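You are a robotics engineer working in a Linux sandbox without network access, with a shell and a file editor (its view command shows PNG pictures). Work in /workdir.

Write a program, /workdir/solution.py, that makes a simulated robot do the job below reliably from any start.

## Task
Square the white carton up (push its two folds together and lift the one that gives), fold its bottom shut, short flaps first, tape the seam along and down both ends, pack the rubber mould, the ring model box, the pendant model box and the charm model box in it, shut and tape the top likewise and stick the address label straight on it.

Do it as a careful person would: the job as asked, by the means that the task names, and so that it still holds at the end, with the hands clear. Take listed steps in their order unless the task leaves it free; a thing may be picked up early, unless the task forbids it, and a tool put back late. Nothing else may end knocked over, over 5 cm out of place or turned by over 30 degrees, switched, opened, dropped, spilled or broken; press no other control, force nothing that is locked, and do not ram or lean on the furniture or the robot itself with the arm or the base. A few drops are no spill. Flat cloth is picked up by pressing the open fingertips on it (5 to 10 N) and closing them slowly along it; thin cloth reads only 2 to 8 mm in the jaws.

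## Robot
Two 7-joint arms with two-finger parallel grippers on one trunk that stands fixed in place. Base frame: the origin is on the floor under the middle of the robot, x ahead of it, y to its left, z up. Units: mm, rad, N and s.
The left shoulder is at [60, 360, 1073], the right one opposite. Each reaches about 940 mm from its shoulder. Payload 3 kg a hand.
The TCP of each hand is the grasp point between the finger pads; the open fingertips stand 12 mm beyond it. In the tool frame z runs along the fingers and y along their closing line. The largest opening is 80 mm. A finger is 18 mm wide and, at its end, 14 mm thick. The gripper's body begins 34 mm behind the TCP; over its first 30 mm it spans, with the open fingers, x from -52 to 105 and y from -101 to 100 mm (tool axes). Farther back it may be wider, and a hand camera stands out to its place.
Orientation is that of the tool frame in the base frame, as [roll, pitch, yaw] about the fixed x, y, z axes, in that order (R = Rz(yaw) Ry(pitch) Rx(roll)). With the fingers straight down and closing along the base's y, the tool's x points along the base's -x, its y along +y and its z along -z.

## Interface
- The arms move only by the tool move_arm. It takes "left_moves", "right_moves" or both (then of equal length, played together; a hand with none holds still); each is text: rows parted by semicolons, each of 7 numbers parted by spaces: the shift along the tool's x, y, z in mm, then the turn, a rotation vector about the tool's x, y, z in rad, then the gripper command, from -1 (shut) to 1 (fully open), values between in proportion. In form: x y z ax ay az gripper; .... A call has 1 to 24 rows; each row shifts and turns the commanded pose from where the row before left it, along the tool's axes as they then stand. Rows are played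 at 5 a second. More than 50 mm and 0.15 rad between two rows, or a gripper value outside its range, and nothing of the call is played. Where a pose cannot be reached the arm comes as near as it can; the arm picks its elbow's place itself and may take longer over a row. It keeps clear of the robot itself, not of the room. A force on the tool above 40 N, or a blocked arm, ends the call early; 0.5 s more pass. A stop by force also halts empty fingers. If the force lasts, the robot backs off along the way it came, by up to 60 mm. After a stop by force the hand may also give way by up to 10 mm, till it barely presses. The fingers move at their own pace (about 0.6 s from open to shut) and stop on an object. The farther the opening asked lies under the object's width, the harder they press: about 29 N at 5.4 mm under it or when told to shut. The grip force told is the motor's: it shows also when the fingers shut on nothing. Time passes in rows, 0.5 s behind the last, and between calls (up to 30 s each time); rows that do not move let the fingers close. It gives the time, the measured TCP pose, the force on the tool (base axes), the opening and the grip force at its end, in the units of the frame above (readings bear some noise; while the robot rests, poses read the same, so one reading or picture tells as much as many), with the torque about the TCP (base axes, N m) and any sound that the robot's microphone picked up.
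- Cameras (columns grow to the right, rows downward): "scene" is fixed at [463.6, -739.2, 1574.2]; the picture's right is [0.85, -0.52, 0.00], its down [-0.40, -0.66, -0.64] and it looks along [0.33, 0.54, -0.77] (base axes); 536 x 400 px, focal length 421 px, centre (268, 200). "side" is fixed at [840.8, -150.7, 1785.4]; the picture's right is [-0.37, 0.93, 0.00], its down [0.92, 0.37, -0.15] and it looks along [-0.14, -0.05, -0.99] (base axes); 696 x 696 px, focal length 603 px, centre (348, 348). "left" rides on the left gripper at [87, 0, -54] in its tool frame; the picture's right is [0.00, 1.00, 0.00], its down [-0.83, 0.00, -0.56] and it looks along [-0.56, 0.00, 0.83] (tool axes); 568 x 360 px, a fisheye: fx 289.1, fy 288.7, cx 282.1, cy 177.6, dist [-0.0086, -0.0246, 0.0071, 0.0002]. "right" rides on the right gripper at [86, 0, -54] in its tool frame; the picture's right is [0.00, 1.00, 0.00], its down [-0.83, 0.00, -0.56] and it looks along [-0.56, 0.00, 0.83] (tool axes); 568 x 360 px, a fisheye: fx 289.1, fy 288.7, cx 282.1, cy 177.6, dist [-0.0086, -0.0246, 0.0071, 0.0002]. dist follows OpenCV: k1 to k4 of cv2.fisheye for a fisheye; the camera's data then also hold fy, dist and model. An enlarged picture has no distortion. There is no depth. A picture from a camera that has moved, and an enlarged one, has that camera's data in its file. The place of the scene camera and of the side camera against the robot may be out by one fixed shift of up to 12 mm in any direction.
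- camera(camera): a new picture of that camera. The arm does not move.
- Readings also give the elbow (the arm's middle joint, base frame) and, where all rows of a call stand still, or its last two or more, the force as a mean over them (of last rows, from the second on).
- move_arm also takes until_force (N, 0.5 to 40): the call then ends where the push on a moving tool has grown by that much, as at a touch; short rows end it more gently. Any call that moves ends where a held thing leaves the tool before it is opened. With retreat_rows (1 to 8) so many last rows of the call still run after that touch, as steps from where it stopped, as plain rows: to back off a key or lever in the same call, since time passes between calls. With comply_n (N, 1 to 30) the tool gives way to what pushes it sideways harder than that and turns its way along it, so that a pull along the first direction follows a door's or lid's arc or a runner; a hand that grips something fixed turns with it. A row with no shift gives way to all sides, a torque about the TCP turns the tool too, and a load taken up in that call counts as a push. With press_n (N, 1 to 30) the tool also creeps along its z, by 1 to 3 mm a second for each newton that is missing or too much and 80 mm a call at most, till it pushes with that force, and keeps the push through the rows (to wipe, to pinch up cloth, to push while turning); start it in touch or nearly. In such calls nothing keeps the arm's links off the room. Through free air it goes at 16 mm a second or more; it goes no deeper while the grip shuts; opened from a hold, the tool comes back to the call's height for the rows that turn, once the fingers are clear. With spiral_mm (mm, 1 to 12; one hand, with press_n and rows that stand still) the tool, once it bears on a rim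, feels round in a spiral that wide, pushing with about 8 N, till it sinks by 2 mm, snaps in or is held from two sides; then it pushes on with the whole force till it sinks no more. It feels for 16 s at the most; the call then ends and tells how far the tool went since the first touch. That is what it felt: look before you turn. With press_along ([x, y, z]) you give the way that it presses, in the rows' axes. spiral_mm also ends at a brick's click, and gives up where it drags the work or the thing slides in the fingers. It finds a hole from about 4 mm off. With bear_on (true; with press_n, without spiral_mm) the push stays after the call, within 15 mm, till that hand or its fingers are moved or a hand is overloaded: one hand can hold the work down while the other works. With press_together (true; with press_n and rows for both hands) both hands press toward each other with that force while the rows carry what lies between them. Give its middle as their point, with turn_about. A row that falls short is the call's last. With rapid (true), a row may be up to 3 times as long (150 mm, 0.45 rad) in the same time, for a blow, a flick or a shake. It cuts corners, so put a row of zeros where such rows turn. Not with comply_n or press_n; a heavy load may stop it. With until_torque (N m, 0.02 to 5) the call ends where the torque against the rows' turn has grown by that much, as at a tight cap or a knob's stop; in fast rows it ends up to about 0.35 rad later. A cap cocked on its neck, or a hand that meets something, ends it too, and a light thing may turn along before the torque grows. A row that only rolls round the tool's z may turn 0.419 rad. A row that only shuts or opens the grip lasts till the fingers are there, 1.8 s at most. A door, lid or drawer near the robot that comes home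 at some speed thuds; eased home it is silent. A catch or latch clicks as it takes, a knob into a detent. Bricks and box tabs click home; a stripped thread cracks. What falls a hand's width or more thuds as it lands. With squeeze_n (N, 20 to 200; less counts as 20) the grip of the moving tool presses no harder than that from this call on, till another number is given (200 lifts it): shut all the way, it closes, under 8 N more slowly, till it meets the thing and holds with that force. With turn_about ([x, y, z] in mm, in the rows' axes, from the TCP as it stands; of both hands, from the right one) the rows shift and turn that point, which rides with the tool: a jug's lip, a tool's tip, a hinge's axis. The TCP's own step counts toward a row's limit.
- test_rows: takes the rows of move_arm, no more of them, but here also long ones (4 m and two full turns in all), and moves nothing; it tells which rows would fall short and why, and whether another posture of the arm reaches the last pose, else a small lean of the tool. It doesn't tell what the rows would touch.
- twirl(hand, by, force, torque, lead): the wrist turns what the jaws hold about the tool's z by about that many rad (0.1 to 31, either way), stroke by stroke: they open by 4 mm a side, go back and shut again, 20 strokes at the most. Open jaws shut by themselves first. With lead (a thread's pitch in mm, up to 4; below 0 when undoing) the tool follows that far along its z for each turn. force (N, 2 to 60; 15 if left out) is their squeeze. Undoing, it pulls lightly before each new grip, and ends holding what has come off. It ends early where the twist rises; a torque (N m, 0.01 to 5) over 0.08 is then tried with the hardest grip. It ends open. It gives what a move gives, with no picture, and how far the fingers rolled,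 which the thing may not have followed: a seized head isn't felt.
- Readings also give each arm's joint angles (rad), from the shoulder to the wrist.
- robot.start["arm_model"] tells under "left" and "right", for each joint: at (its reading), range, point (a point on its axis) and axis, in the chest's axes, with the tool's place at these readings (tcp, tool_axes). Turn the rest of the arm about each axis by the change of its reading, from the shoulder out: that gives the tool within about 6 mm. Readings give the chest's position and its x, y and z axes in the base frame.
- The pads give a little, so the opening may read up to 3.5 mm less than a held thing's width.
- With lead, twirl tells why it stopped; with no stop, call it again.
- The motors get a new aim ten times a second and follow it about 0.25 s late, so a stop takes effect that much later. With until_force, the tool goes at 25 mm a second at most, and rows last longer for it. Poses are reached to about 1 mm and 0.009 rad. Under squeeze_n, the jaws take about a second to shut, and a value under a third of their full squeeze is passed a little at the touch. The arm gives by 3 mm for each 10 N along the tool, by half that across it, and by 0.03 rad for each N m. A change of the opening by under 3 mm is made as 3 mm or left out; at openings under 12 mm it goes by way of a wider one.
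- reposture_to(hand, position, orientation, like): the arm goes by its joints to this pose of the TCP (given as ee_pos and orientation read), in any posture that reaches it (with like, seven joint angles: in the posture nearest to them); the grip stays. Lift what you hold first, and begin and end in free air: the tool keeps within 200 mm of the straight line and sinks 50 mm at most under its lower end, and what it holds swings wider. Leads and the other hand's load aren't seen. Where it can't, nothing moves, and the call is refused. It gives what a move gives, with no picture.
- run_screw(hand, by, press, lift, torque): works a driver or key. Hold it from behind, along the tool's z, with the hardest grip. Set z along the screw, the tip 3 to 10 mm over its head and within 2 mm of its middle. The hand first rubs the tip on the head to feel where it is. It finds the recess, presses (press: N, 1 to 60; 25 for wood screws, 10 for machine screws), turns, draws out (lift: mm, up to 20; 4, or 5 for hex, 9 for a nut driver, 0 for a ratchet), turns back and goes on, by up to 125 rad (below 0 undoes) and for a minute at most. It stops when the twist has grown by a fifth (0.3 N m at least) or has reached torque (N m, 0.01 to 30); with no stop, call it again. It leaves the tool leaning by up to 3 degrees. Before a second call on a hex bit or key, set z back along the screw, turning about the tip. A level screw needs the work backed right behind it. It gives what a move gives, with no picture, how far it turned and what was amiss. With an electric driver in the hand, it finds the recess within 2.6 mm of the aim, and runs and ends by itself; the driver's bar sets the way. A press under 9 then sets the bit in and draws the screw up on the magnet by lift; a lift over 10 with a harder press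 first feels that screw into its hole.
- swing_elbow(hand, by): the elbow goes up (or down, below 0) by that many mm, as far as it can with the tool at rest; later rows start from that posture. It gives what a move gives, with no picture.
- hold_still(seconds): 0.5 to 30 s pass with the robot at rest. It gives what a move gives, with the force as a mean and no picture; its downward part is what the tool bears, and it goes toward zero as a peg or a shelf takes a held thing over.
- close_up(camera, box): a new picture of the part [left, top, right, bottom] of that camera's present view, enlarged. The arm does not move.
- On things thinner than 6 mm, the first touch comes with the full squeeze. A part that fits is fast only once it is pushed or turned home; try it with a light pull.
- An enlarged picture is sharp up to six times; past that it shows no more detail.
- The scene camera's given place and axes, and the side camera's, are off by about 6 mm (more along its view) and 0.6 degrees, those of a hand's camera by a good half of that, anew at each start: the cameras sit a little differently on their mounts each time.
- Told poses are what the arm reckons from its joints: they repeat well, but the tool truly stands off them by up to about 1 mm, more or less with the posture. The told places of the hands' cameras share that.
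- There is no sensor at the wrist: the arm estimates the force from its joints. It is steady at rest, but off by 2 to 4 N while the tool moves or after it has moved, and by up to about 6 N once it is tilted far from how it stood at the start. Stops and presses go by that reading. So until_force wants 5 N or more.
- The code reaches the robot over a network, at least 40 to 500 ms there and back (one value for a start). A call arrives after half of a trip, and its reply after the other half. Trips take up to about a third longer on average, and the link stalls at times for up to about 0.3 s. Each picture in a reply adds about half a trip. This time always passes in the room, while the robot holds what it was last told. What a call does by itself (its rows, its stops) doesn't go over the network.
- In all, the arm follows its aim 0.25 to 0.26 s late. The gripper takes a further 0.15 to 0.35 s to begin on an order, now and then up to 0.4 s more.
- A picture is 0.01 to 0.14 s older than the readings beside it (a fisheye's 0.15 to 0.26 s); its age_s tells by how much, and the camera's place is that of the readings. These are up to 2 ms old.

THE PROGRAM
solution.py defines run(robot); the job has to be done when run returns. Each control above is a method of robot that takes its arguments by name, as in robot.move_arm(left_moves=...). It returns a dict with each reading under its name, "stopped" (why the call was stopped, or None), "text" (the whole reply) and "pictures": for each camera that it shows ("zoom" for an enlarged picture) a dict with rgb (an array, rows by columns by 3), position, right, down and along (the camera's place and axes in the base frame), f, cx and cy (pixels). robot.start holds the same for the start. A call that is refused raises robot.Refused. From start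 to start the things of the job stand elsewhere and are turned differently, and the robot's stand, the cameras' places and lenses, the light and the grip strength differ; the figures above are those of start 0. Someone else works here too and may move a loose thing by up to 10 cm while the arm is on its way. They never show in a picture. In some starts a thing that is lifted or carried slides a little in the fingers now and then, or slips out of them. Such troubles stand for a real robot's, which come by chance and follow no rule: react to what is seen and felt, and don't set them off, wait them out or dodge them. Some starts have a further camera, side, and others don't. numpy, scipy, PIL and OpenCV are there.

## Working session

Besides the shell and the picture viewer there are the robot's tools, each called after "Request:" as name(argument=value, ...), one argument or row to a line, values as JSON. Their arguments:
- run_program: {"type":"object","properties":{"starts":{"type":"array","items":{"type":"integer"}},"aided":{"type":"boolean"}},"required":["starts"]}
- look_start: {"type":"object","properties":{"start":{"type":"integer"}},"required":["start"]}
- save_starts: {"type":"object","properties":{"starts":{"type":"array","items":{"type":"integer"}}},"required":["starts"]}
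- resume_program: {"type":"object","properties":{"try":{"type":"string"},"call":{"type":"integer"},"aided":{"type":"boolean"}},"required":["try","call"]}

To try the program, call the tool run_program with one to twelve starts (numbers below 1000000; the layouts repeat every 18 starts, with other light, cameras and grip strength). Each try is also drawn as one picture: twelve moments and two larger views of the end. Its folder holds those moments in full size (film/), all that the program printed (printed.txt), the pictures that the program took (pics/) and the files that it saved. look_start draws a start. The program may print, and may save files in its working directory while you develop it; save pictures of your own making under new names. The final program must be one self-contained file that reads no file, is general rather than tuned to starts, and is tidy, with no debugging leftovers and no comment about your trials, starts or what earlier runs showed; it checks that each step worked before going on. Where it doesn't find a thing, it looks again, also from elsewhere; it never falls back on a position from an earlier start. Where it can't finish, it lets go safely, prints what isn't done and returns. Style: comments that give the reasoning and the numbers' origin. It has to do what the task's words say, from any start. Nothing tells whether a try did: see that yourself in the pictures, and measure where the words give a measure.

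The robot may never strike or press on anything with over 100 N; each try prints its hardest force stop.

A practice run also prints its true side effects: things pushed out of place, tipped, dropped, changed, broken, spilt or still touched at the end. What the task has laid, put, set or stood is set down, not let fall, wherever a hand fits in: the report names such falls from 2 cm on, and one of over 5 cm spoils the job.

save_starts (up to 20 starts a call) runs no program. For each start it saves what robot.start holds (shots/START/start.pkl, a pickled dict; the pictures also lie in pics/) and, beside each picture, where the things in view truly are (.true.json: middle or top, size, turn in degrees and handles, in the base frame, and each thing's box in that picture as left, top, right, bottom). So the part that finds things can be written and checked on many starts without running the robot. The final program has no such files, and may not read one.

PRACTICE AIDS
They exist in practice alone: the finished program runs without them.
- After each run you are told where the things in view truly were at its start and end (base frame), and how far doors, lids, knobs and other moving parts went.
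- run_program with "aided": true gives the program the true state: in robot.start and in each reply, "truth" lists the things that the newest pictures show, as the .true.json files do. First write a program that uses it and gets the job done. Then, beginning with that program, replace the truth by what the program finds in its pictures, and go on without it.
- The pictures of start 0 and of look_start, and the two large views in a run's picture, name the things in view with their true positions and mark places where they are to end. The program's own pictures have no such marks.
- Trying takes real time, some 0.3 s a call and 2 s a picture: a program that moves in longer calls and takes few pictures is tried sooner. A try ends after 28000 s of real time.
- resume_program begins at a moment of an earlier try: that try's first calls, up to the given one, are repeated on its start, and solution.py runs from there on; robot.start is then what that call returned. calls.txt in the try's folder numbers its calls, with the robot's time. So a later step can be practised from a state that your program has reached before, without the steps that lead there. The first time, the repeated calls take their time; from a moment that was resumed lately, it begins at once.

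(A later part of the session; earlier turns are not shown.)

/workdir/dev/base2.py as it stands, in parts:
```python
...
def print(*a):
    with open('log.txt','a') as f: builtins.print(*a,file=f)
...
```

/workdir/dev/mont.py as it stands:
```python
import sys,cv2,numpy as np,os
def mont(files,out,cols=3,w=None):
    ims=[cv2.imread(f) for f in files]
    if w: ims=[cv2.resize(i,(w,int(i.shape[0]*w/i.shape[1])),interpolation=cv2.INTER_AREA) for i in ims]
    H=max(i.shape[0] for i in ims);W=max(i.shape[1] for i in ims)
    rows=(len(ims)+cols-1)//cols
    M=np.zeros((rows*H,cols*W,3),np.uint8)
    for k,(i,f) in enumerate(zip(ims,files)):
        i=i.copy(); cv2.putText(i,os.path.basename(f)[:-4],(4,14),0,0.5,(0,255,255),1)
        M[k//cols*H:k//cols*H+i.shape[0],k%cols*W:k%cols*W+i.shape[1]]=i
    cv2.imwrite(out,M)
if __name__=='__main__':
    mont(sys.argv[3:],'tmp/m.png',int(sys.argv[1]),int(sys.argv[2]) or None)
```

View /workdir/tmp/m.png

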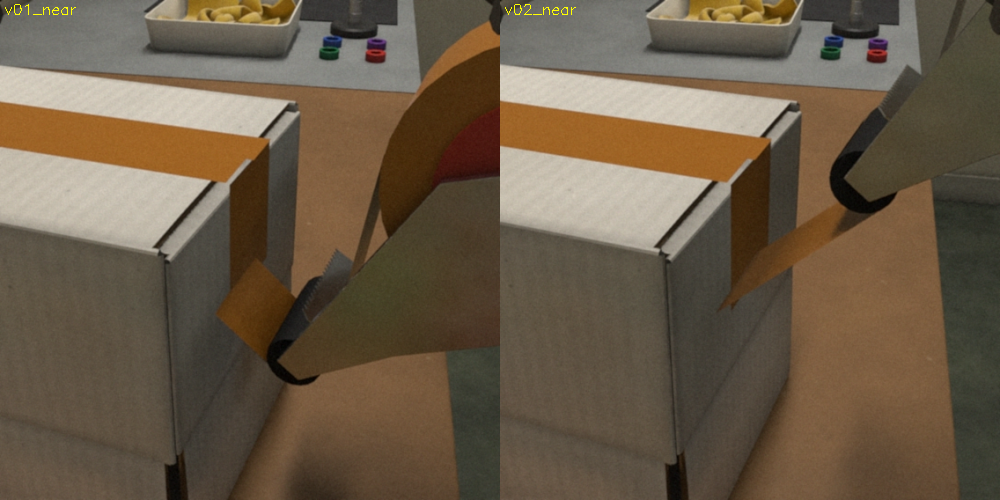

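```bash
cd /workdir && ls && cut -c1-220 dev/base2.py
```

```text
dev
pics
runs
shots
solution.py
start0
tmp
import numpy as np, cv2, time, json, pickle
from scipy.spatial.transform import Rotation as Rot
A=lambda *v: np.array(v,float)
X,Y,Z=np.eye(3)
def rpy(o): return Rot.from_euler('xyz',o).as_matrix()
def unit(v):
    v=np.asarray(v,float); return v/np.linalg.norm(v)
def rot(ax,deg): return Rot.from_rotvec(unit(ax)*np.radians(deg)).as_matrix()
def rvec(R): return Rot.from_matrix(R).as_rotvec()
def rmat(v): return Rot.from_rotvec(v).as_matrix()
def frame(z,y=None,x=None):
    z=unit(z)
    if y is None: y=np.cross(z,x)
    y=np.asarray(y,float); y=unit(y-z*(y@z)); return np.column_stack([np.cross(y,z),y,z])
def proj(c,P):
    d=np.asarray(P,float)-c['position']; x,y,z=d@c['right'],d@c['down'],d@c['along']
    if c.get('model')=='fisheye':
        r=np.hypot(x,y)+1e-9; t=np.arctan2(r,z); k=c['dist']; td=t*(1+k[0]*t**2+k[1]*t**4+k[2]*t**6+k[3]*t**8)
        return np.stack([c['cx']+c['f']*td*x/r,c['cy']+c['fy']*td*y/r],-1)
    return np.stack([c['cx']+c['f']*x/z,c['cy']+c.get('fy',c['f'])*y/z],-1)
def campose(pos,target,right):
    al=unit(np.array(target,float)-pos); r=np.array(right,float); r=unit(r-al*(r@al)); dn=np.cross(al,r)
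    R=np.column_stack([r,dn,al])@np.array([[0,1,0],[-0.828,0,-0.561],[-0.561,0,0.828]])
    R=Rot.from_matrix(R).as_matrix()
    return np.array(pos)-R@[86.5,0,-54],R
class Arm:
    def __init__(s,start,h):
        m=start['arm_model'][h]; o=np.array(start['chest position']); C=np.array(start['chest axes']).T
        s.q0=np.array(m['at']); s.lo,s.hi=np.array(m['range']).T; s.P=np.array(m['point'])@C.T+o
        s.A=np.array([unit(C@a) for a in m['axis']]); s.K=np.array([np.cross(np.eye(3),a) for a in s.A]); s.KK=s.K@s.K
        s.tcp=C@m['tcp']+o; s.R=Rot.from_matrix(C@np.array(m['tool_axes']).T).as_matrix(); s.side=np.sign(s.P[0,1])
    def fk(s,Q):
        Q=np.atleast_2d(Q); n=len(Q); R=np.tile(np.eye(3),(n,1,1)); t=np.zeros((n,3)); P=np.empty((n,7,3)); Ax=np.empty((n,7,3))
        for i in range(7):
            P[:,i]=R@s.P[i]+t; Ax[:,i]=R@s.A[i]; a=(Q[:,i]-s.q0[i])[:,None,None]
            R=R@(np.eye(3)+np.sin(a)*s.K[i]+(1-np.cos(a))*s.KK[i]); t=P[:,i]-R@s.P[i]
        return R@s.tcp+t,R@s.R,P,Ax
    def track(s,Q,p,R,it):
        for _ in range(it):
            p1,R1,P,Ax=s.fk(Q)
            e=np.hstack([(p-p1)/1000,Rot.from_matrix(R@R1.transpose(0,2,1)).as_rotvec()*0.3])
            J=np.concatenate([np.cross(Ax,p1[:,None]-P)/1000,Ax*0.3],2)
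            d=(J@np.linalg.solve(J.transpose(0,2,1)@J+1e-5*np.eye(6),e[:,:,None]))[:,:,0]
            Q=Q+d*np.minimum(1,0.4/(np.abs(d).max(1,keepdims=True)+1e-9))
        return Q,np.linalg.norm(e,axis=1)*1000,P,J
    def margin(s,Q,err,P,J):
        m=np.minimum(Q-s.lo,s.hi-Q); m[:,3]=np.minimum((s.hi[3]-Q[:,3])*1.5,Q[:,3]-0.6)
        sv=np.linalg.svd(J,compute_uv=False)[:,-1]
        M=np.column_stack([m,sv*8-0.1,(P[:,3,2]-900)/300,(P[:,3,1]*s.side-120)/300,(P[:,5,2]-820)/200,np.where(err>3,-1,9)])
        return M
    def rate(s,Q,path,full=False):
        M=9
        for p,R in path:
            Q,err,P,J=s.track(Q,p,R,3); M=np.minimum(M,s.margin(Q,err,P,J))
        return (M if full else M.min(1)),Q
    def postures(s,p,R,n=48):
        Q=np.random.default_rng(1).uniform([-1.5,-0.8,-1.5,1,-2.5,0,-3.4],[1.5,1.4,1.5,2.8,2.5,3,1.9],(n,7))
        Q,err,P,J=s.track(Q,p,R,30); mid=(s.lo+s.hi)/2; Q=mid+(Q-mid+np.pi)%(2*np.pi)-np.pi
        return Q[s.margin(Q,err,P,J).min(1)>-0.2]
    def plan(s,path,q=None,n=64):
        path=dense(path); Q=s.postures(*path[0],n)
        if q is not None: Q=np.vstack([Q,s.track(np.array([q]),*path[0],30)[0]])
        if not len(Q): return -9,None,None
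        M,_=s.rate(Q,path,True); m=M.min(1)
        sc=np.minimum(m,0.5)+0.1*np.minimum(M,0.8).mean(1)-(0 if q is None else 0.04*np.linalg.norm(Q-q,axis=1))
        k=np.argmax(sc); return m[k],Q[k],M[k].argmin()
def dense(path,step=50,astep=0.2):
    out=[(np.array(path[0][0],float),path[0][1])]
    for w in path[1:]:
        p0,R0=out[-1]; p=np.array(w[0],float); rv=rvec(R0.T@w[1]); n=int(max(np.linalg.norm(p-p0)/step,np.linalg.norm(rv)/astep))+1
        out+=[(p0+(p-p0)*i/n,R0@rmat(rv*i/n)) for i in range(1,n+1)]
    return out
class B:
    def __init__(s,robot):
        s.r=robot; s.last=robot.hold_still(seconds=0.5); s.g={h:s.last[h+'_opening'] if s.last[h+'_finger_force']<15 else 0 for h in('left','right')}
        s.cmd={h:s.pose(h) for h in s.g}; s.n=0; s.arm={h:Arm(ARM if 'arm_model' not in robot.start else robot.start,h) for h in s.g}; s.cams={}; s.camref={}
        for c,p in robot.start['pictures'].items():
            if c!='zoom' and (s.last['time']<3 or c not in s.g): s.note(c,p)
    def note(s,c,p):
        s.cams[c]=p
        if c in s.g: s.camref[c]=s.pose(c)
    def pose(s,h): return np.array(s.last[h+'_ee_pos'],float),rpy(s.last[h+'_orientation'])
    def F(s,h): return np.array(s.last[h+'_force'])
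    def mv(s,left=None,right=None,step=40,astep=0.14,rest=0,**kw):
        W={h:(w if isinstance(w,list) else [w]) for h,w in(('left',left),('right',right)) if w is not None}
        N=max(len(w) for w in W.values()); cur={h:(*s.cmd[h],s.g[h]) for h in W}; seq={h:[] for h in W}
        for k in range(N):
            nx={}
            for h in W:
                w=tuple(W[h][min(k,len(W[h])-1)])+(None,None)
                nx[h]=tuple(c if v is None else (np.asarray(v,float) if i<2 else v) for i,(c,v) in enumerate(zip(cur[h],w)))
            n=max(1,int(np.ceil(max(max(np.linalg.norm(nx[h][0]-cur[h][0])/step,np.linalg.norm(rvec(cur[h][1].T@nx[h][1]))/astep) for h in W))))
            for h in W:
                rv=rvec(cur[h][1].T@nx[h][1])
                for i in range(1,n+1): seq[h].append((cur[h][0]+(nx[h][0]-cur[h][0])*i/n,cur[h][1]@rmat(rv*i/n),nx[h][2]))
            cur=nx
        for h in W: seq[h]+=[seq[h][-1]]*rest
        N=len(seq[h])
        for i in range(0,N,24):
            a={}
            for h in W:
                p,R=s.base(h); rows=[]
                for p1,R1,g in seq[h][i:i+24]:
                    rows.append(' '.join('%.4f'%x for x in [*(R.T@(p1-p)),*rvec(R.T@R1),np.clip(g/40-1,-1,1)])); p,R=p1,R1
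                a[h+'_moves']=';'.join(rows); s.cmd[h]=(p,R); s.g[h]=g
            s.last=s.r.move_arm(**a,**kw)
            for k,v in s.last.items():
                if k not in s.r.start and 'allow' not in k and k not in('truth',) and 'mean' not in k and 'still pr' not in k and not k.startswith('stop'): print('   !',k,':',v)
            for h in W:
                if s.last['stopped'] or (i+24>=N and (kw.get('press_n') or kw.get('comply_n'))) or h+' hand out of' in s.last['text']: s.cmd[h]=s.pose(h)
            for h in W:
                e=np.linalg.norm(s.cmd[h][0]-s.pose(h)[0]); ea=np.linalg.norm(rvec(s.cmd[h][1].T@s.pose(h)[1]))
                if (e>3 or ea>0.05) and np.linalg.norm(s.F(h))<5: print('   OFF',h,(s.pose(h)[0]-s.cmd[h][0]).round(1),round(ea,3)); s.cmd[h]=s.pose(h)
            if s.last['stopped']: print('   STOP',s.last['stopped'][:90]); break
            if ' hand out of' in s.last['text']: break
        return s.last
    def base(s,h): return s.cmd[h]
    def go(s,h,p=None,R=None,g=None,**kw): return s.mv(**{h:(p,R,g)},**kw)
    def rel(s,h,d,R=None,g=None,**kw): return s.go(h,s.cmd[h][0]+d,R,g,**kw)
    def grip(s,h,g,**kw): return s.go(h,None,None,g,**kw)
    def repost(s,h,p,R,like=None):
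        kw={} if like is None else {'like':[float(x) for x in like]}
        s.last=s.r.reposture_to(hand=h,position=[float(x) for x in p],orientation=Rot.from_matrix(R).as_euler('xyz').tolist(),**kw)
        s.cmd[h]=s.pose(h)
    def q(s,h): return np.array(s.last[h+'_joint angles'])
    def to(s,h,path):
        m,q,k=s.arm[h].plan(path,s.q(h)); print('  plan',h,round(m,2),k,None if q is None else q.round(2)); t=s.last['time']
        s.repost(h,*path[0][:2],like=q); print('   got',s.q(h).round(2),'%.1fs'%(s.last['time']-t),s.last['stopped'] or '')
    def wait(s,t): s.last=s.r.hold_still(seconds=t)
    def st(s,tag,hs=('left','right')):
        print(tag,'t=%.1f'%s.last['time'],' | '.join('%s p%s F%s o%.1f'%(h[0],s.last[h+'_ee_pos'],s.last[h+'_force'],s.last[h+'_opening']) for h in hs))
    def cam(s,c):
        if c not in s.cams: s.note(c,s.r.camera(camera=c)['pictures'][c])
        p=dict(s.cams[c])
        if c in('left','right'):
            p0,R0=s.camref[c]; p1,R1=s.pose(c);M=R1@R0.T
            p['position']=p1+M@(p['position']-p0)
            for k in('right','down','along'): p[k]=M@p[k]
        return p
    def keep(s,c,z,name):
        im=z['rgb'][:,:,::-1]
        if c in('left','right'): im=im[::-1,::-1]
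        s.n+=1; name='v%02d_%s'%(s.n,name)
        cv2.imwrite(name+'.png',im); pickle.dump(dict(z,poses={h:s.pose(h) for h in s.g},truth=s.truth),open(name+'.pkl','wb'))
        return z
    def snap(s,c,name):
        r=s.r.camera(camera=c); s.truth=r.get('truth'); return s.keep(c,r['pictures'][c],name)
    def zoom(s,c,P,rad,name):
        p=s.cam(c); uv=proj(p,[P])[0]; r=rad/np.linalg.norm(np.array(P)-p['position'])*p['f']
        H,W=p['rgb'].shape[:2]
        box=[int(max(0,uv[0]-r)),int(max(0,uv[1]-r)),int(min(W,uv[0]+r)),int(min(H,uv[1]+r))]
        r=s.r.close_up(camera=c,box=box); s.truth=r.get('truth')
        return s.keep(c,r['pictures']['zoom'],name)
    def T(s,tr=None): return {t['name']:t for t in (tr or s.last.get('truth') or [])}
    def tr(s,tag='',tr=None,more=()):
        T=s.T(tr); o=[]
        for n,t in sorted(T.items()):
            if 'now' in t and 'carton' in n: o.append(''.join(w[0] for w in n.replace('back','K').split()[2:])+'=%g'%(round(t['now'],1 if 'wall' in n else 0)+0))
            elif n=='white carton' or any(m in n for m in more): o.append('%s %s y%s t%s'%(n,t.get('centre',t.get('top')),t['yaw'],t.get('tilt')))
        print('  T',tag,' '.join(o))
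import builtins
def print(*a):
    with open('log.txt','a') as f: builtins.print(*a,file=f)
def cframe(b):
    T=b.T(); c=A(*T['white carton']['centre']); c[2]=740
    a=np.radians(T['white carton']['yaw']); u=A(np.cos(a),np.sin(a),0); return c,u,np.cross(Z,u)

np.set_printoptions(suppress=True,linewidth=200)
ARM={'arm_model': {'left': {'at': [0.13526, -0.37106, 0.15516, 2.5138, 0.06597, 0.99571, 0.2433], 'range': [[-2.86234, 2.86234], [-1.72788, 1.72788], [-2.86234, 2.86234], [0.10472, 3.03687], [-2.86234, 2.86234], [-0.5759
def gunpose(roller,t,el,a,flip,back=190,up=0):
    gx=-Z*np.cos(np.radians(el))+t*np.sin(np.radians(el)); gz=np.cross(Z,t); gy=np.cross(gz,gx)
    tz=gx*np.sin(np.radians(a))-gz*np.cos(np.radians(a))
    return roller-back*gx+33.5*gy+up*gz,frame(tz,y=gy*flip)
sin=lambda a: np.sin(np.radians(a)); cos=lambda a: np.cos(np.radians(a))
def lean(d,tilt,flip=1):
    z=unit(d)*sin(tilt)-Z*cos(tilt); return frame(z,y=flip*np.cross(Z,d))
def look(b,name=None,P=None,rad=220,cam='scene'):
    if P is None: r=b.r.camera(camera=cam); b.truth=r['truth']
    else: b.zoom(cam,P,rad,name)
    b.last['truth']=b.truth; b.tr(name)
def square(b,c,u,v,shift=110):
    RL=lean(u,0); RR=lean(-u,-15)
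    pl=c-u*117; pr=c+u*277
    b.mv(left=(pl+100*Z,RL,50),right=(pr+100*Z,RR,50))
    b.mv(left=(pl+13.5*Z,),right=(pr+15*Z,))
    b.rel('right',-40*u,until_force=6,step=3)
    p0=b.cmd['right'][0]; l0=b.cmd['left'][0]
    arc=lambda a,pre=0: p0+150*(cos(a)*u+sin(a)*Z)-(150+pre)*u-5*Z
    b.mv(left=[(l0+3*u,)],right=[(arc(2,3),),(arc(8,3),)],step=3,rest=2)
    L=[];Rr=[]
    for a in [8,8,8,8,10,12,14,16,20]+list(range(24,91,6)):
        pre=np.interp(a,[16,40,90],[10,2,-3]); s=shift*np.clip((a-20)/52,0,1); R=lean(u,np.clip((a-50)*0.25,0,10))
        fold=l0+(s+pre+9)*u; fold[2]=745
        p=l0+(s+pre)*u if a<48 else fold+65*(cos(a)*u+sin(a)*Z)-R@[-52,0,-38]
        L.append((p,R)); Rr.append((arc(a,pre)+s*u+Z*np.interp(a,[20,60],[0,3]),))
    for i,j in((0,4),(4,9),(9,12),(12,15),(15,18),(18,30)):
        b.mv(left=L[i:j],right=Rr[i:j],step=8); b.st('arc'); b.tr()
def plan2(b,h,path):
    m,q,k=b.arm[h].plan(path,b.q(h)); M,Q=b.arm[h].rate(b.q(h)[None],dense([b.cmd[h]]+path),True)
    print('  plan',h,round(m,2),k,'direct',M.min().round(2),M.argmin())
    if M.min()>min(0.15,m-0.02): b.go(h,*path[0][:2])
    else: b.repost(h,*path[0][:2],like=q); print('   reposture',b.q(h).round(2))
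def sidefold(b,h,c,u,v,amax=105):
    d=u if h=='left' else -u
    hh=c-105*d-44.5*v+105*Z
    P=lambda a,r,off=15: hh+r*(-v*cos(a)+d*sin(a))+off*(-d*cos(a)-v*sin(a))
    R=lambda a: lean(d*cos(a)+v*sin(a),72,-1)
    path=[(P(a,45-a*0.2),R(np.clip((a-40)*0.45,0,30))) for a in range(0,amax+1,5)]
    pre=(P(0,45,60),R(0))
    plan2(b,h,[(pre[0]+200*Z,pre[1]),pre]+path); b.go(h,*pre,0)
    for i,j in((0,13),(13,19),(19,30)):
        b.mv(**{h:path[i:j]},step=8,rest=3); b.st('fold'); look(b,cam=h)
    look(b,'fold',c+60*Z)
    b.mv(**{h:path[::-3]+[pre]}); look(b,cam=h)
def standup(b,c,u,v,th):
    m=c+105*Z+105/np.tan(np.radians(th))*u
    def hand(d,beta,gap,lift=0):
        R=rot(u,-beta)@lean(d,72+18*beta/90,-1); p=m-d*(107+gap)+Z*(105*cos(beta)+123*sin(beta)-105+lift)
        return p-R@[0,0,12],R
    D={'left':u,'right':-u}
    for h,d in D.items():
        p,R=hand(d,0,40); plan2(b,h,[(p+200*Z,R),(p,R)]+[hand(d,k,0,10) for k in range(0,91,15)])
    b.mv(**{h:(*hand(d,0,30),40) for h,d in D.items()})
    b.mv(**{h:hand(d,0,-3) for h,d in D.items()},step=8,rest=2); b.st('sq'); look(b)
    b.mv(**{h:[hand(d,k,-3-k/90,15) for k in range(0,46,5)] for h,d in D.items()},step=15); b.st('45'); look(b,'45',c+100*Z)
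    b.mv(**{h:[hand(d,k,-3-k/90,15) for k in range(45,91,5)] for h,d in D.items()},step=15); b.st('90'); look(b)
    b.mv(**{h:hand(d,90,-4,1) for h,d in D.items()},step=5); b.st('down'); look(b,'down',c+100*Z)
    b.mv(**{h:hand(d,90,30,1) for h,d in D.items()},step=4); b.mv(**{h:hand(d,90,50,150) for h,d in D.items()}); look(b,'rel',c+100*Z)
def sframe(b,up=-1):
    T=b.T(); c=A(*T['white carton']['centre']); a=T['white carton']['yaw']; u=rot(Z,a)@X; w=np.cross(Z,u)*-up
    th=[t['now'] for n,t in T.items() if n.endswith(('left wall','right wall'))]; th=th[0] if th else 90
    s=u*cos(th)+w*sin(th); m=c+76.75*s
    return m,u,np.cross(Z,u),th
def tip(P,R): return P-R@[0,0,6],R
def edgeon(d,tilt,cam,back):
    z=d*sin(tilt)-Z*cos(tilt); return frame(z*cos(back)+cam*sin(back),x=cam)
def plan2(b,h,path,top=1100):
    p,R=b.cmd[h]; up=lambda p,z: A(p[0],p[1],max(z,p[2]))
    p1,R1=path[0][:2]
    via=[(up(p,top),R),(up(p1,top),R1)]
    m,q,k=b.arm[h].plan([(up(p1,1200),R1)]+path,b.q(h)); M,Q=b.arm[h].rate(b.q(h)[None],dense([b.cmd[h]]+via+path)[3:],True)
    print('  plan',h,round(m,2),k,'direct',M.min().round(2),M.argmin())
    assert max(m,M.min())>-0.15
    if M.min()>min(0.12,m-0.02): b.mv(**{h:via})
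    else: b.go(h,up(p,1200)); b.repost(h,up(p1,1200),R1,like=q); print('   reposture',b.q(h).round(2))
    b.go(h,p1,R1)
def ang(b,name): return b.T()['white carton '+name]['now']
def gunrep(b,tag,M,t):
    p,R=b.pose('right'); F=b.F('right'); g=b.T().get('red tape gun'); n=np.cross(Z,t); gx=-R[:,0]; ro=p+184.5*gx-33.5*R[:,1]-M; s=''
    if g:
        d=R.T@(A(*g['centre'])-p); h=R.T@(A(*g['handles'][0])-p); s='gun %s %s'%(d.round(0),h.round(0))
    c=b.T().get('white carton')
    print(tag,'ro',A(ro@t,ro@n,ro[2]).round(1),'el %.0f'%np.degrees(np.arctan2(gx@t,-gx[2])),'F',A(F@t,F@n,F[2]).round(1),'Mn %.2f'%(A(*b.last['right_moment'])@n),'o',b.last['right_opening'],'L',b.F('left').round(0),s,c 
```

```bash
cd /workdir && cat dev/last.sh; ls runs 2>/dev/null || ls -d */; for r in 034 035 039 042; do echo "=== $r"; d=$(ls -d */${r}* | head -1); awk '/^def run/,0' $d/solution.py; done
```

```text
#!/bin/bash
# usage: last.sh cols width  -> prints newest run's log, montage of its v*.png into tmp/m.png
d=$(ls -d /workdir/runs/* | sort -V | tail -1); echo $d; cut -c1-${CUT:-260} $d/log.txt | tail -${TAIL:-80}
cd /workdir; ls $d/v*.png >/dev/null 2>&1 && python3 dev/mont.py ${1:-3} ${2:-500} $d/v*.png
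date
002_start0
003_start0
004_start13
005_start13
006_start13
007_start13
008_start13
009_start13
010_start13
011_start13
012_start13
013_start13
014_start13
015_start13
016_start13
017_start13
018_start13
019_start13
020_start13
021_start13
022_start13
023_start13
024_start13
025_start13
026_start13
027_start13
028_start13
029_start13
030_start13
031_start13
032_start13
033_start13
034_start13
035_start13
036_start13
037_start13
038_start13
039_start13
040_start13
041_start13
042_start13
=== 034
def run(robot):
    b=B(robot); look(b,cam='side'); m,u,w,th=sframe(b); print(m,u,th)
    H=m+48*Z
    def edge(d,a,r): 
        R=lean(d,45,1); e=lambda a: Z*cos(a)+d*sin(a)
        return H-76.7*d+r*e(a)-9*e(max(a,45))+9*e(45)+Z*np.interp(a,[45,90],[0,1])-R@[0,0,13],R
    b.rel('right',130*Z,step=15); b.rel('right',-100*w+40*Z); b.tr('out')
    for a0,a1 in((40,60),(60,80),(80,90),(90,95)):
        b.mv(left=[edge(-w,k,70) for k in np.linspace(a0,a1,5)],step=8); b.st(a1,['left']); b.tr()
    b.mv(left=[edge(-w,k,72) for k in range(90,20,-10)]+[edge(-w,20,120),edge(-w,-30,200)]); b.tr('rel')
    b.go('right',*edge(w,-20,200),70) if 0 else None
    plan2(b,'right',[edge(w,0,130),edge(w,0,70),edge(w,90,70)]); b.grip('right',70); b.go('right',*edge(w,0,82)); b.go('right',*edge(w,0,70),step=4); b.st('edge',['right'])
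    for a0,a1 in((0,20),(20,40),(40,60),(60,80),(80,95)):
        b.mv(right=[edge(w,k,70) for k in np.linspace(a0,a1,6)],step=8); b.st(a1,['right']); b.tr()
        assert ang(b,'front bottom flap')>a1-15
    b.mv(right=[edge(w,k,72) for k in range(90,20,-10)]+[edge(w,20,120),edge(w,-40,300)]); look(b,'rel',H,cam='side'); m,u,w,th=sframe(b); H=m+48*Z
    R=lean(u,35,1); P=H-60*u
    plan2(b,'left',[tip(P+100*Z,R),tip(P,R)]); b.grip('left',60)
    for z in(40,20,12,9):
        b.go('left',*tip(P+z*Z,R),step=8); b.st(z,['left']); b.tr()
    look(b,'shut',H,cam='side'); look(b,'shut',H)
=== 035
def run(robot):
    b=B(robot)
    G=A(680,-521,769); Rg=rot(Z,-9); gx,gy,gz=Rg.T
    R=frame(-gz,y=gy); p=G+Rg@[141.5-182,-19.5,0]
    t=rot(Z,160)@X; M=A(540.5,-138.5,914); gp=lambda s,z,el: gunpose(M+t*s+Z*z,t,el,0,1,182)
    plan2(b,'right',[(p+120*Z,R),(p,R)]); b.go('right',p,R,60); b.grip('right',0); b.st('grip',['right']); b.rel('right',150*Z,step=20); b.go('right',A(560,-480,1150),step=25)
    path=[gp(*k) for k in((-150,110,30),(-150,50,40),(-119,-50,40),(-119,12,25),(105,12,-20),(119,-40,-50),(119,-75,-50))]
    plan2(b,'right',path); b.go('right',*gp(-140,-55,40),step=20); b.wait(1); look(b,'pre',M-100*t,cam='side'); gunrep(b,'free',M,t)
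    for s in(-124,-121,-119,-117,-115,-113):
        b.go('right',*gp(s,-55,40),step=5,rest=2); gunrep(b,s,M,t)
    for z in(-40,-25,-10,0):
        b.go('right',*gp(-113,z,40),step=5); gunrep(b,z,M,t)
    look(b,'wall',M-100*t,130)
    for a in(30,60,90):
        b.go('right',*gp(-107-8*cos(a),8*sin(a),40-a/6),step=5); gunrep(b,a,M,t)
    for s in(-90,-70,-50,-30):
        b.go('right',*gp(s,8,25),step=5); gunrep(b,s,M,t)
    look(b,'top',M-100*t,130); look(b,'top',M-100*t,130,'side')
=== 039
def run(robot):
    b=B(robot); look(b,cam='side')
    t=rot(Z,160)@X; M=A(539,-137.5,914); gp=lambda s,z,el: gunpose(M+t*s+Z*z,t,el,0,1,184.5); n=np.cross(Z,t)
    b.go('right',*gp(-150,150,30),step=25); print(b.q('right'),b.last['right_elbow'])
    for by in(-30,-30,20):
        b.last=robot.swing_elbow(hand='right',by=by); print(by,b.q('right'),b.last['right_elbow'],b.last['time'],(b.pose('right')[0]-b.cmd['right'][0]).round(1))
    b.mv(right=[gp(-150,50,40),gp(-138,-55,40)],step=20); print(b.q('right'))
    gunrep(b,'0',M,t); assert np.linalg.norm(b.pose('right')[0]-gp(-138,-55,40)[0])<20
    for s in(-128,-125,-123,-121,-119):
        b.go('right',*gp(s,-55,40),step=5,rest=2); gunrep(b,s,M,t)
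    for z in(-30,-5):
        b.go('right',*gp(-119,z,40),step=5); gunrep(b,z,M,t)
    b.mv(right=[gp(*k) for k in ((-118,5,38),(-114,11,35),(-108,13,30),(-100,11,25),(-90,9,20),(-70,9,20),(-50,9,20))],step=5); gunrep(b,s,M,t)
    b.rel('left',30*Z,step=5); b.rel('left',60*Z+40*t); b.rel('left',-250*n)
    b.mv(right=[gp(*k) for k in ((-20,9,10),(20,9,0),(60,9,-15),(95,9,-25))],step=8); gunrep(b,s,M,t)
    R=lean(n,55,-1); P=M-55*n-40*t
    b.go('left',*tip(P+100*Z-150*n,R),70); b.go('left',*tip(P+20*Z,R),70); b.go('left',*tip(P+6*Z,R),step=4); b.st('hold'); look(b,cam='side')
    for s,z,el in((108,14,-35),(117,9,-42),(121,0,-50),(119,-10,-52),(116,-12,-52),(114,-25,-52),(114,-45,-52),(114,-65,-52),(114,-80,-52)):
        b.go('right',*gp(s,z,el),step=5); gunrep(b,s,M,t)
    print(b.q('right'))
    def blade(el): return A(-11.5*sin(el)-25.5*cos(el),11.5*cos(el)-25.5*sin(el))
    B0=A(105,-80+blade(-40)[1])
    for el in(-45,-40,-35,-30,-25,-20,-15,-10):
        b.go('right',*gp(*(B0-blade(max(el,-40))),el),step=5); gunrep(b,el,M,t)
    for k in(5,10,20,30):
        b.go('right',*gp(*(B0-blade(el)+A(k*0.3,-k)),el),step=5); gunrep(b,k,M,t)
    b.rel('right',30*t,step=10); gunrep(b,k,M,t)
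    look(b,'end',M+100*t,130); look(b,'end',M+100*t,130,'side')
=== 042
def run(robot):
    b=B(robot); t=rot(Z,169)@X; M=A(600,-166.5,914); n=np.cross(Z,t); gp=lambda s,z,el: gunpose(M+t*s+Z*z,t,el,0,1,184.5)
    b.rel('left',60*Z); R=lean(n,10,-1); P=M-45*n-45*t
    b.go('left',*tip(P+30*Z,R),70); b.go('left',*tip(P,R),until_force=6); b.rel('left',-4*Z); b.st('hold'); look(b,cam='side')
    b.go('right',*gp(140,-15,-72),step=15); print(b.q('right'))
    for s in(124,121,119,117,115,113):
        b.go('right',*gp(s,-15,-72),step=5); gunrep(b,s,M,t)
    for z in(-30,-45,-60,-75):
        b.go('right',*gp(s,z,-72),step=5); gunrep(b,z,M,t)
    b.go('right',*gp(135,z,-72),step=5); print(b.last['time'])
    for i in range(8):
        b.wait(1); print(b.last['time'],b.last.get('heard'))
    b.rel('left',60*Z); b.rel('left',150*Y)
    b.go('left',*campose(M+200*t-250*n+120*Z,M+105*t-40*Z,np.cross(-95*t+250*n,Z)*-1)); b.zoom('left',M+105*t-40*Z,100,'near')
    for k in range(5):
        b.rel('right',20*Z+5*t); print(k,b.last['time'])
    b.zoom('left',M+105*t-40*Z,100,'near')
```

```bash
cd /workdir && tail -12 runs/042_start13/calls.txt | cut -c1-200; cat runs/042_start13/log.txt | cut -c1-220; ls runs/042_start13; cat runs/042_start13/printed.txt | head; ls shots/13/pics; cat shots/13/pics/*scene.true.json | python3 -c "
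import json,sys
for t in json.load(sys.stdin): print(t)"
```

```text
234 386.2 s hold_still
235 387.2 s move_arm
236 388.9 s move_arm
237 393.5 s move_arm
238 393.6 s camera
239 393.8 s close_up
240 394.8 s move_arm
241 395.7 s move_arm
242 396.5 s move_arm
243 397.4 s move_arm
244 398.2 s move_arm
245 398.4 s close_up
   OFF left [-0.9  0.7 -5.4] 0.006
   STOP stopped in row 1 (left hand): the force on the tool changed by as much as was asked; the c
hold t=358.0 l p[653.3, -131.0, 927.9] F[0.5, 1.3, 7.8] o70.0 | r p[384.0, -80.8, 1001.4] F[-1.4, -2.0, -4.4] o22.0
  T None white carton [583.0, -242.0, 864.0] y-11.0 t90 Kbf=90 Ktf=0 Kw=91.3 fbf=90 lbf=90 lw=88.7 rbf=90 rw=88.7
[-1.627  1.326  1.651  3.03   1.787  0.234 -1.354]
124 ro [124.6   0.1 -16.5] el -72 F [ 1.8  0.7 -5. ] Mn -0.47 o 22.0 L [1. 3. 9.] gun [-42.  18.  -1.] [51.  1. -1.] ([583.0, -242.0, 864.0], -11.0, 90) 
121 ro [121.5   0.4 -16.1] el -72 F [ 1.7  0.4 -5.1] Mn -0.47 o 22.0 L [1. 4. 9.] gun [-43.  18.  -1.] [51.  1. -1.] ([583.0, -242.0, 864.0], -11.0, 90) 
119 ro [120.6   0.3 -16.8] el -72 F [ 4.4  1.1 -4.8] Mn -0.71 o 22.0 L [2. 2. 9.] gun [-43.  17.  -1.] [51.  1. -1.] ([584.0, -242.0, 864.0], -11.0, 90) 
   ! heard : rip
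117 ro [119.1   0.8 -16.9] el -71 F [ 5.6  0.7 -4.7] Mn -0.83 o 22.0 L [4. 2. 9.] gun [-43.  18.  -0.] [51.  0. -1.] ([586.0, -242.0, 864.0], -10.0, 90) 
115 ro [117.4  -0.2 -17.3] el -71 F [ 7.   1.5 -4.8] Mn -1.02 o 22.0 L [4. 1. 8.] gun [-43.  18.  -1.] [50.  0. -1.] ([589.0, -242.0, 864.0], -9.0, 90) 
113 ro [116.6  -0.1 -18.1] el -71 F [ 7.9  1.5 -4.3] Mn -1.00 o 22.0 L [5. 1. 8.] gun [-43.  17.  -0.] [51.  0. -0.] ([590.0, -243.0, 864.0], -9.0, 90) 
   ! heard : rip
-30 ro [116.1  -0.5 -32.4] el -71 F [ 6.1  1.9 -4.1] Mn -0.81 o 22.0 L [5. 2. 8.] gun [-43.  17.  -1.] [51.  1. -1.] ([590.0, -243.0, 864.0], -9.0, 90) 
   ! heard : rip
-45 ro [116.1  -0.7 -47.7] el -71 F [ 5.3  2.2 -3.2] Mn -0.82 o 22.0 L [5. 2. 8.] gun [-43.  17.  -1.] [51.  1. -0.] ([591.0, -243.0, 864.0], -9.0, 90) 
-60 ro [115.8  -0.3 -62.6] el -71 F [ 5.9  1.8 -3. ] Mn -0.88 o 22.0 L [4. 2. 8.] gun [-42.  18.  -0.] [51.  1. -1.] ([591.0, -243.0, 864.0], -9.0, 90) 
-75 ro [115.8  -0.5 -77.2] el -71 F [ 5.2  1.4 -4.5] Mn -0.93 o 22.0 L [4. 2. 8.] gun [-43.  17.  -0.] [51.  1. -1.] ([591.0, -243.0, 864.0], -9.0, 90) 
373.1
374.7 None
376.4 None
378.0 None
379.6 None
381.3 None
382.9 None
384.5 None
386.2 None
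0 394.8
1 395.7
2 396.5
3 397.4
   ! right hand out of reach, approached as far as the arm can : row 1 (row 1: the arm would meet the robot's body; short by 13.0 mm and 0.0 rad)
4 398.2
calls.txt
film
film.png
log.txt
pics
printed.txt
solution.py
v01_near.pkl
v01_near.png
v02_near.pkl
v02_near.png
000_left.json
000_left.png
000_left.true.json
000_right.json
000_right.png
000_right.true.json
000_scene.json
000_scene.png
000_scene.true.json
000_side.json
000_side.png
000_side.true.json
time_s
things
```

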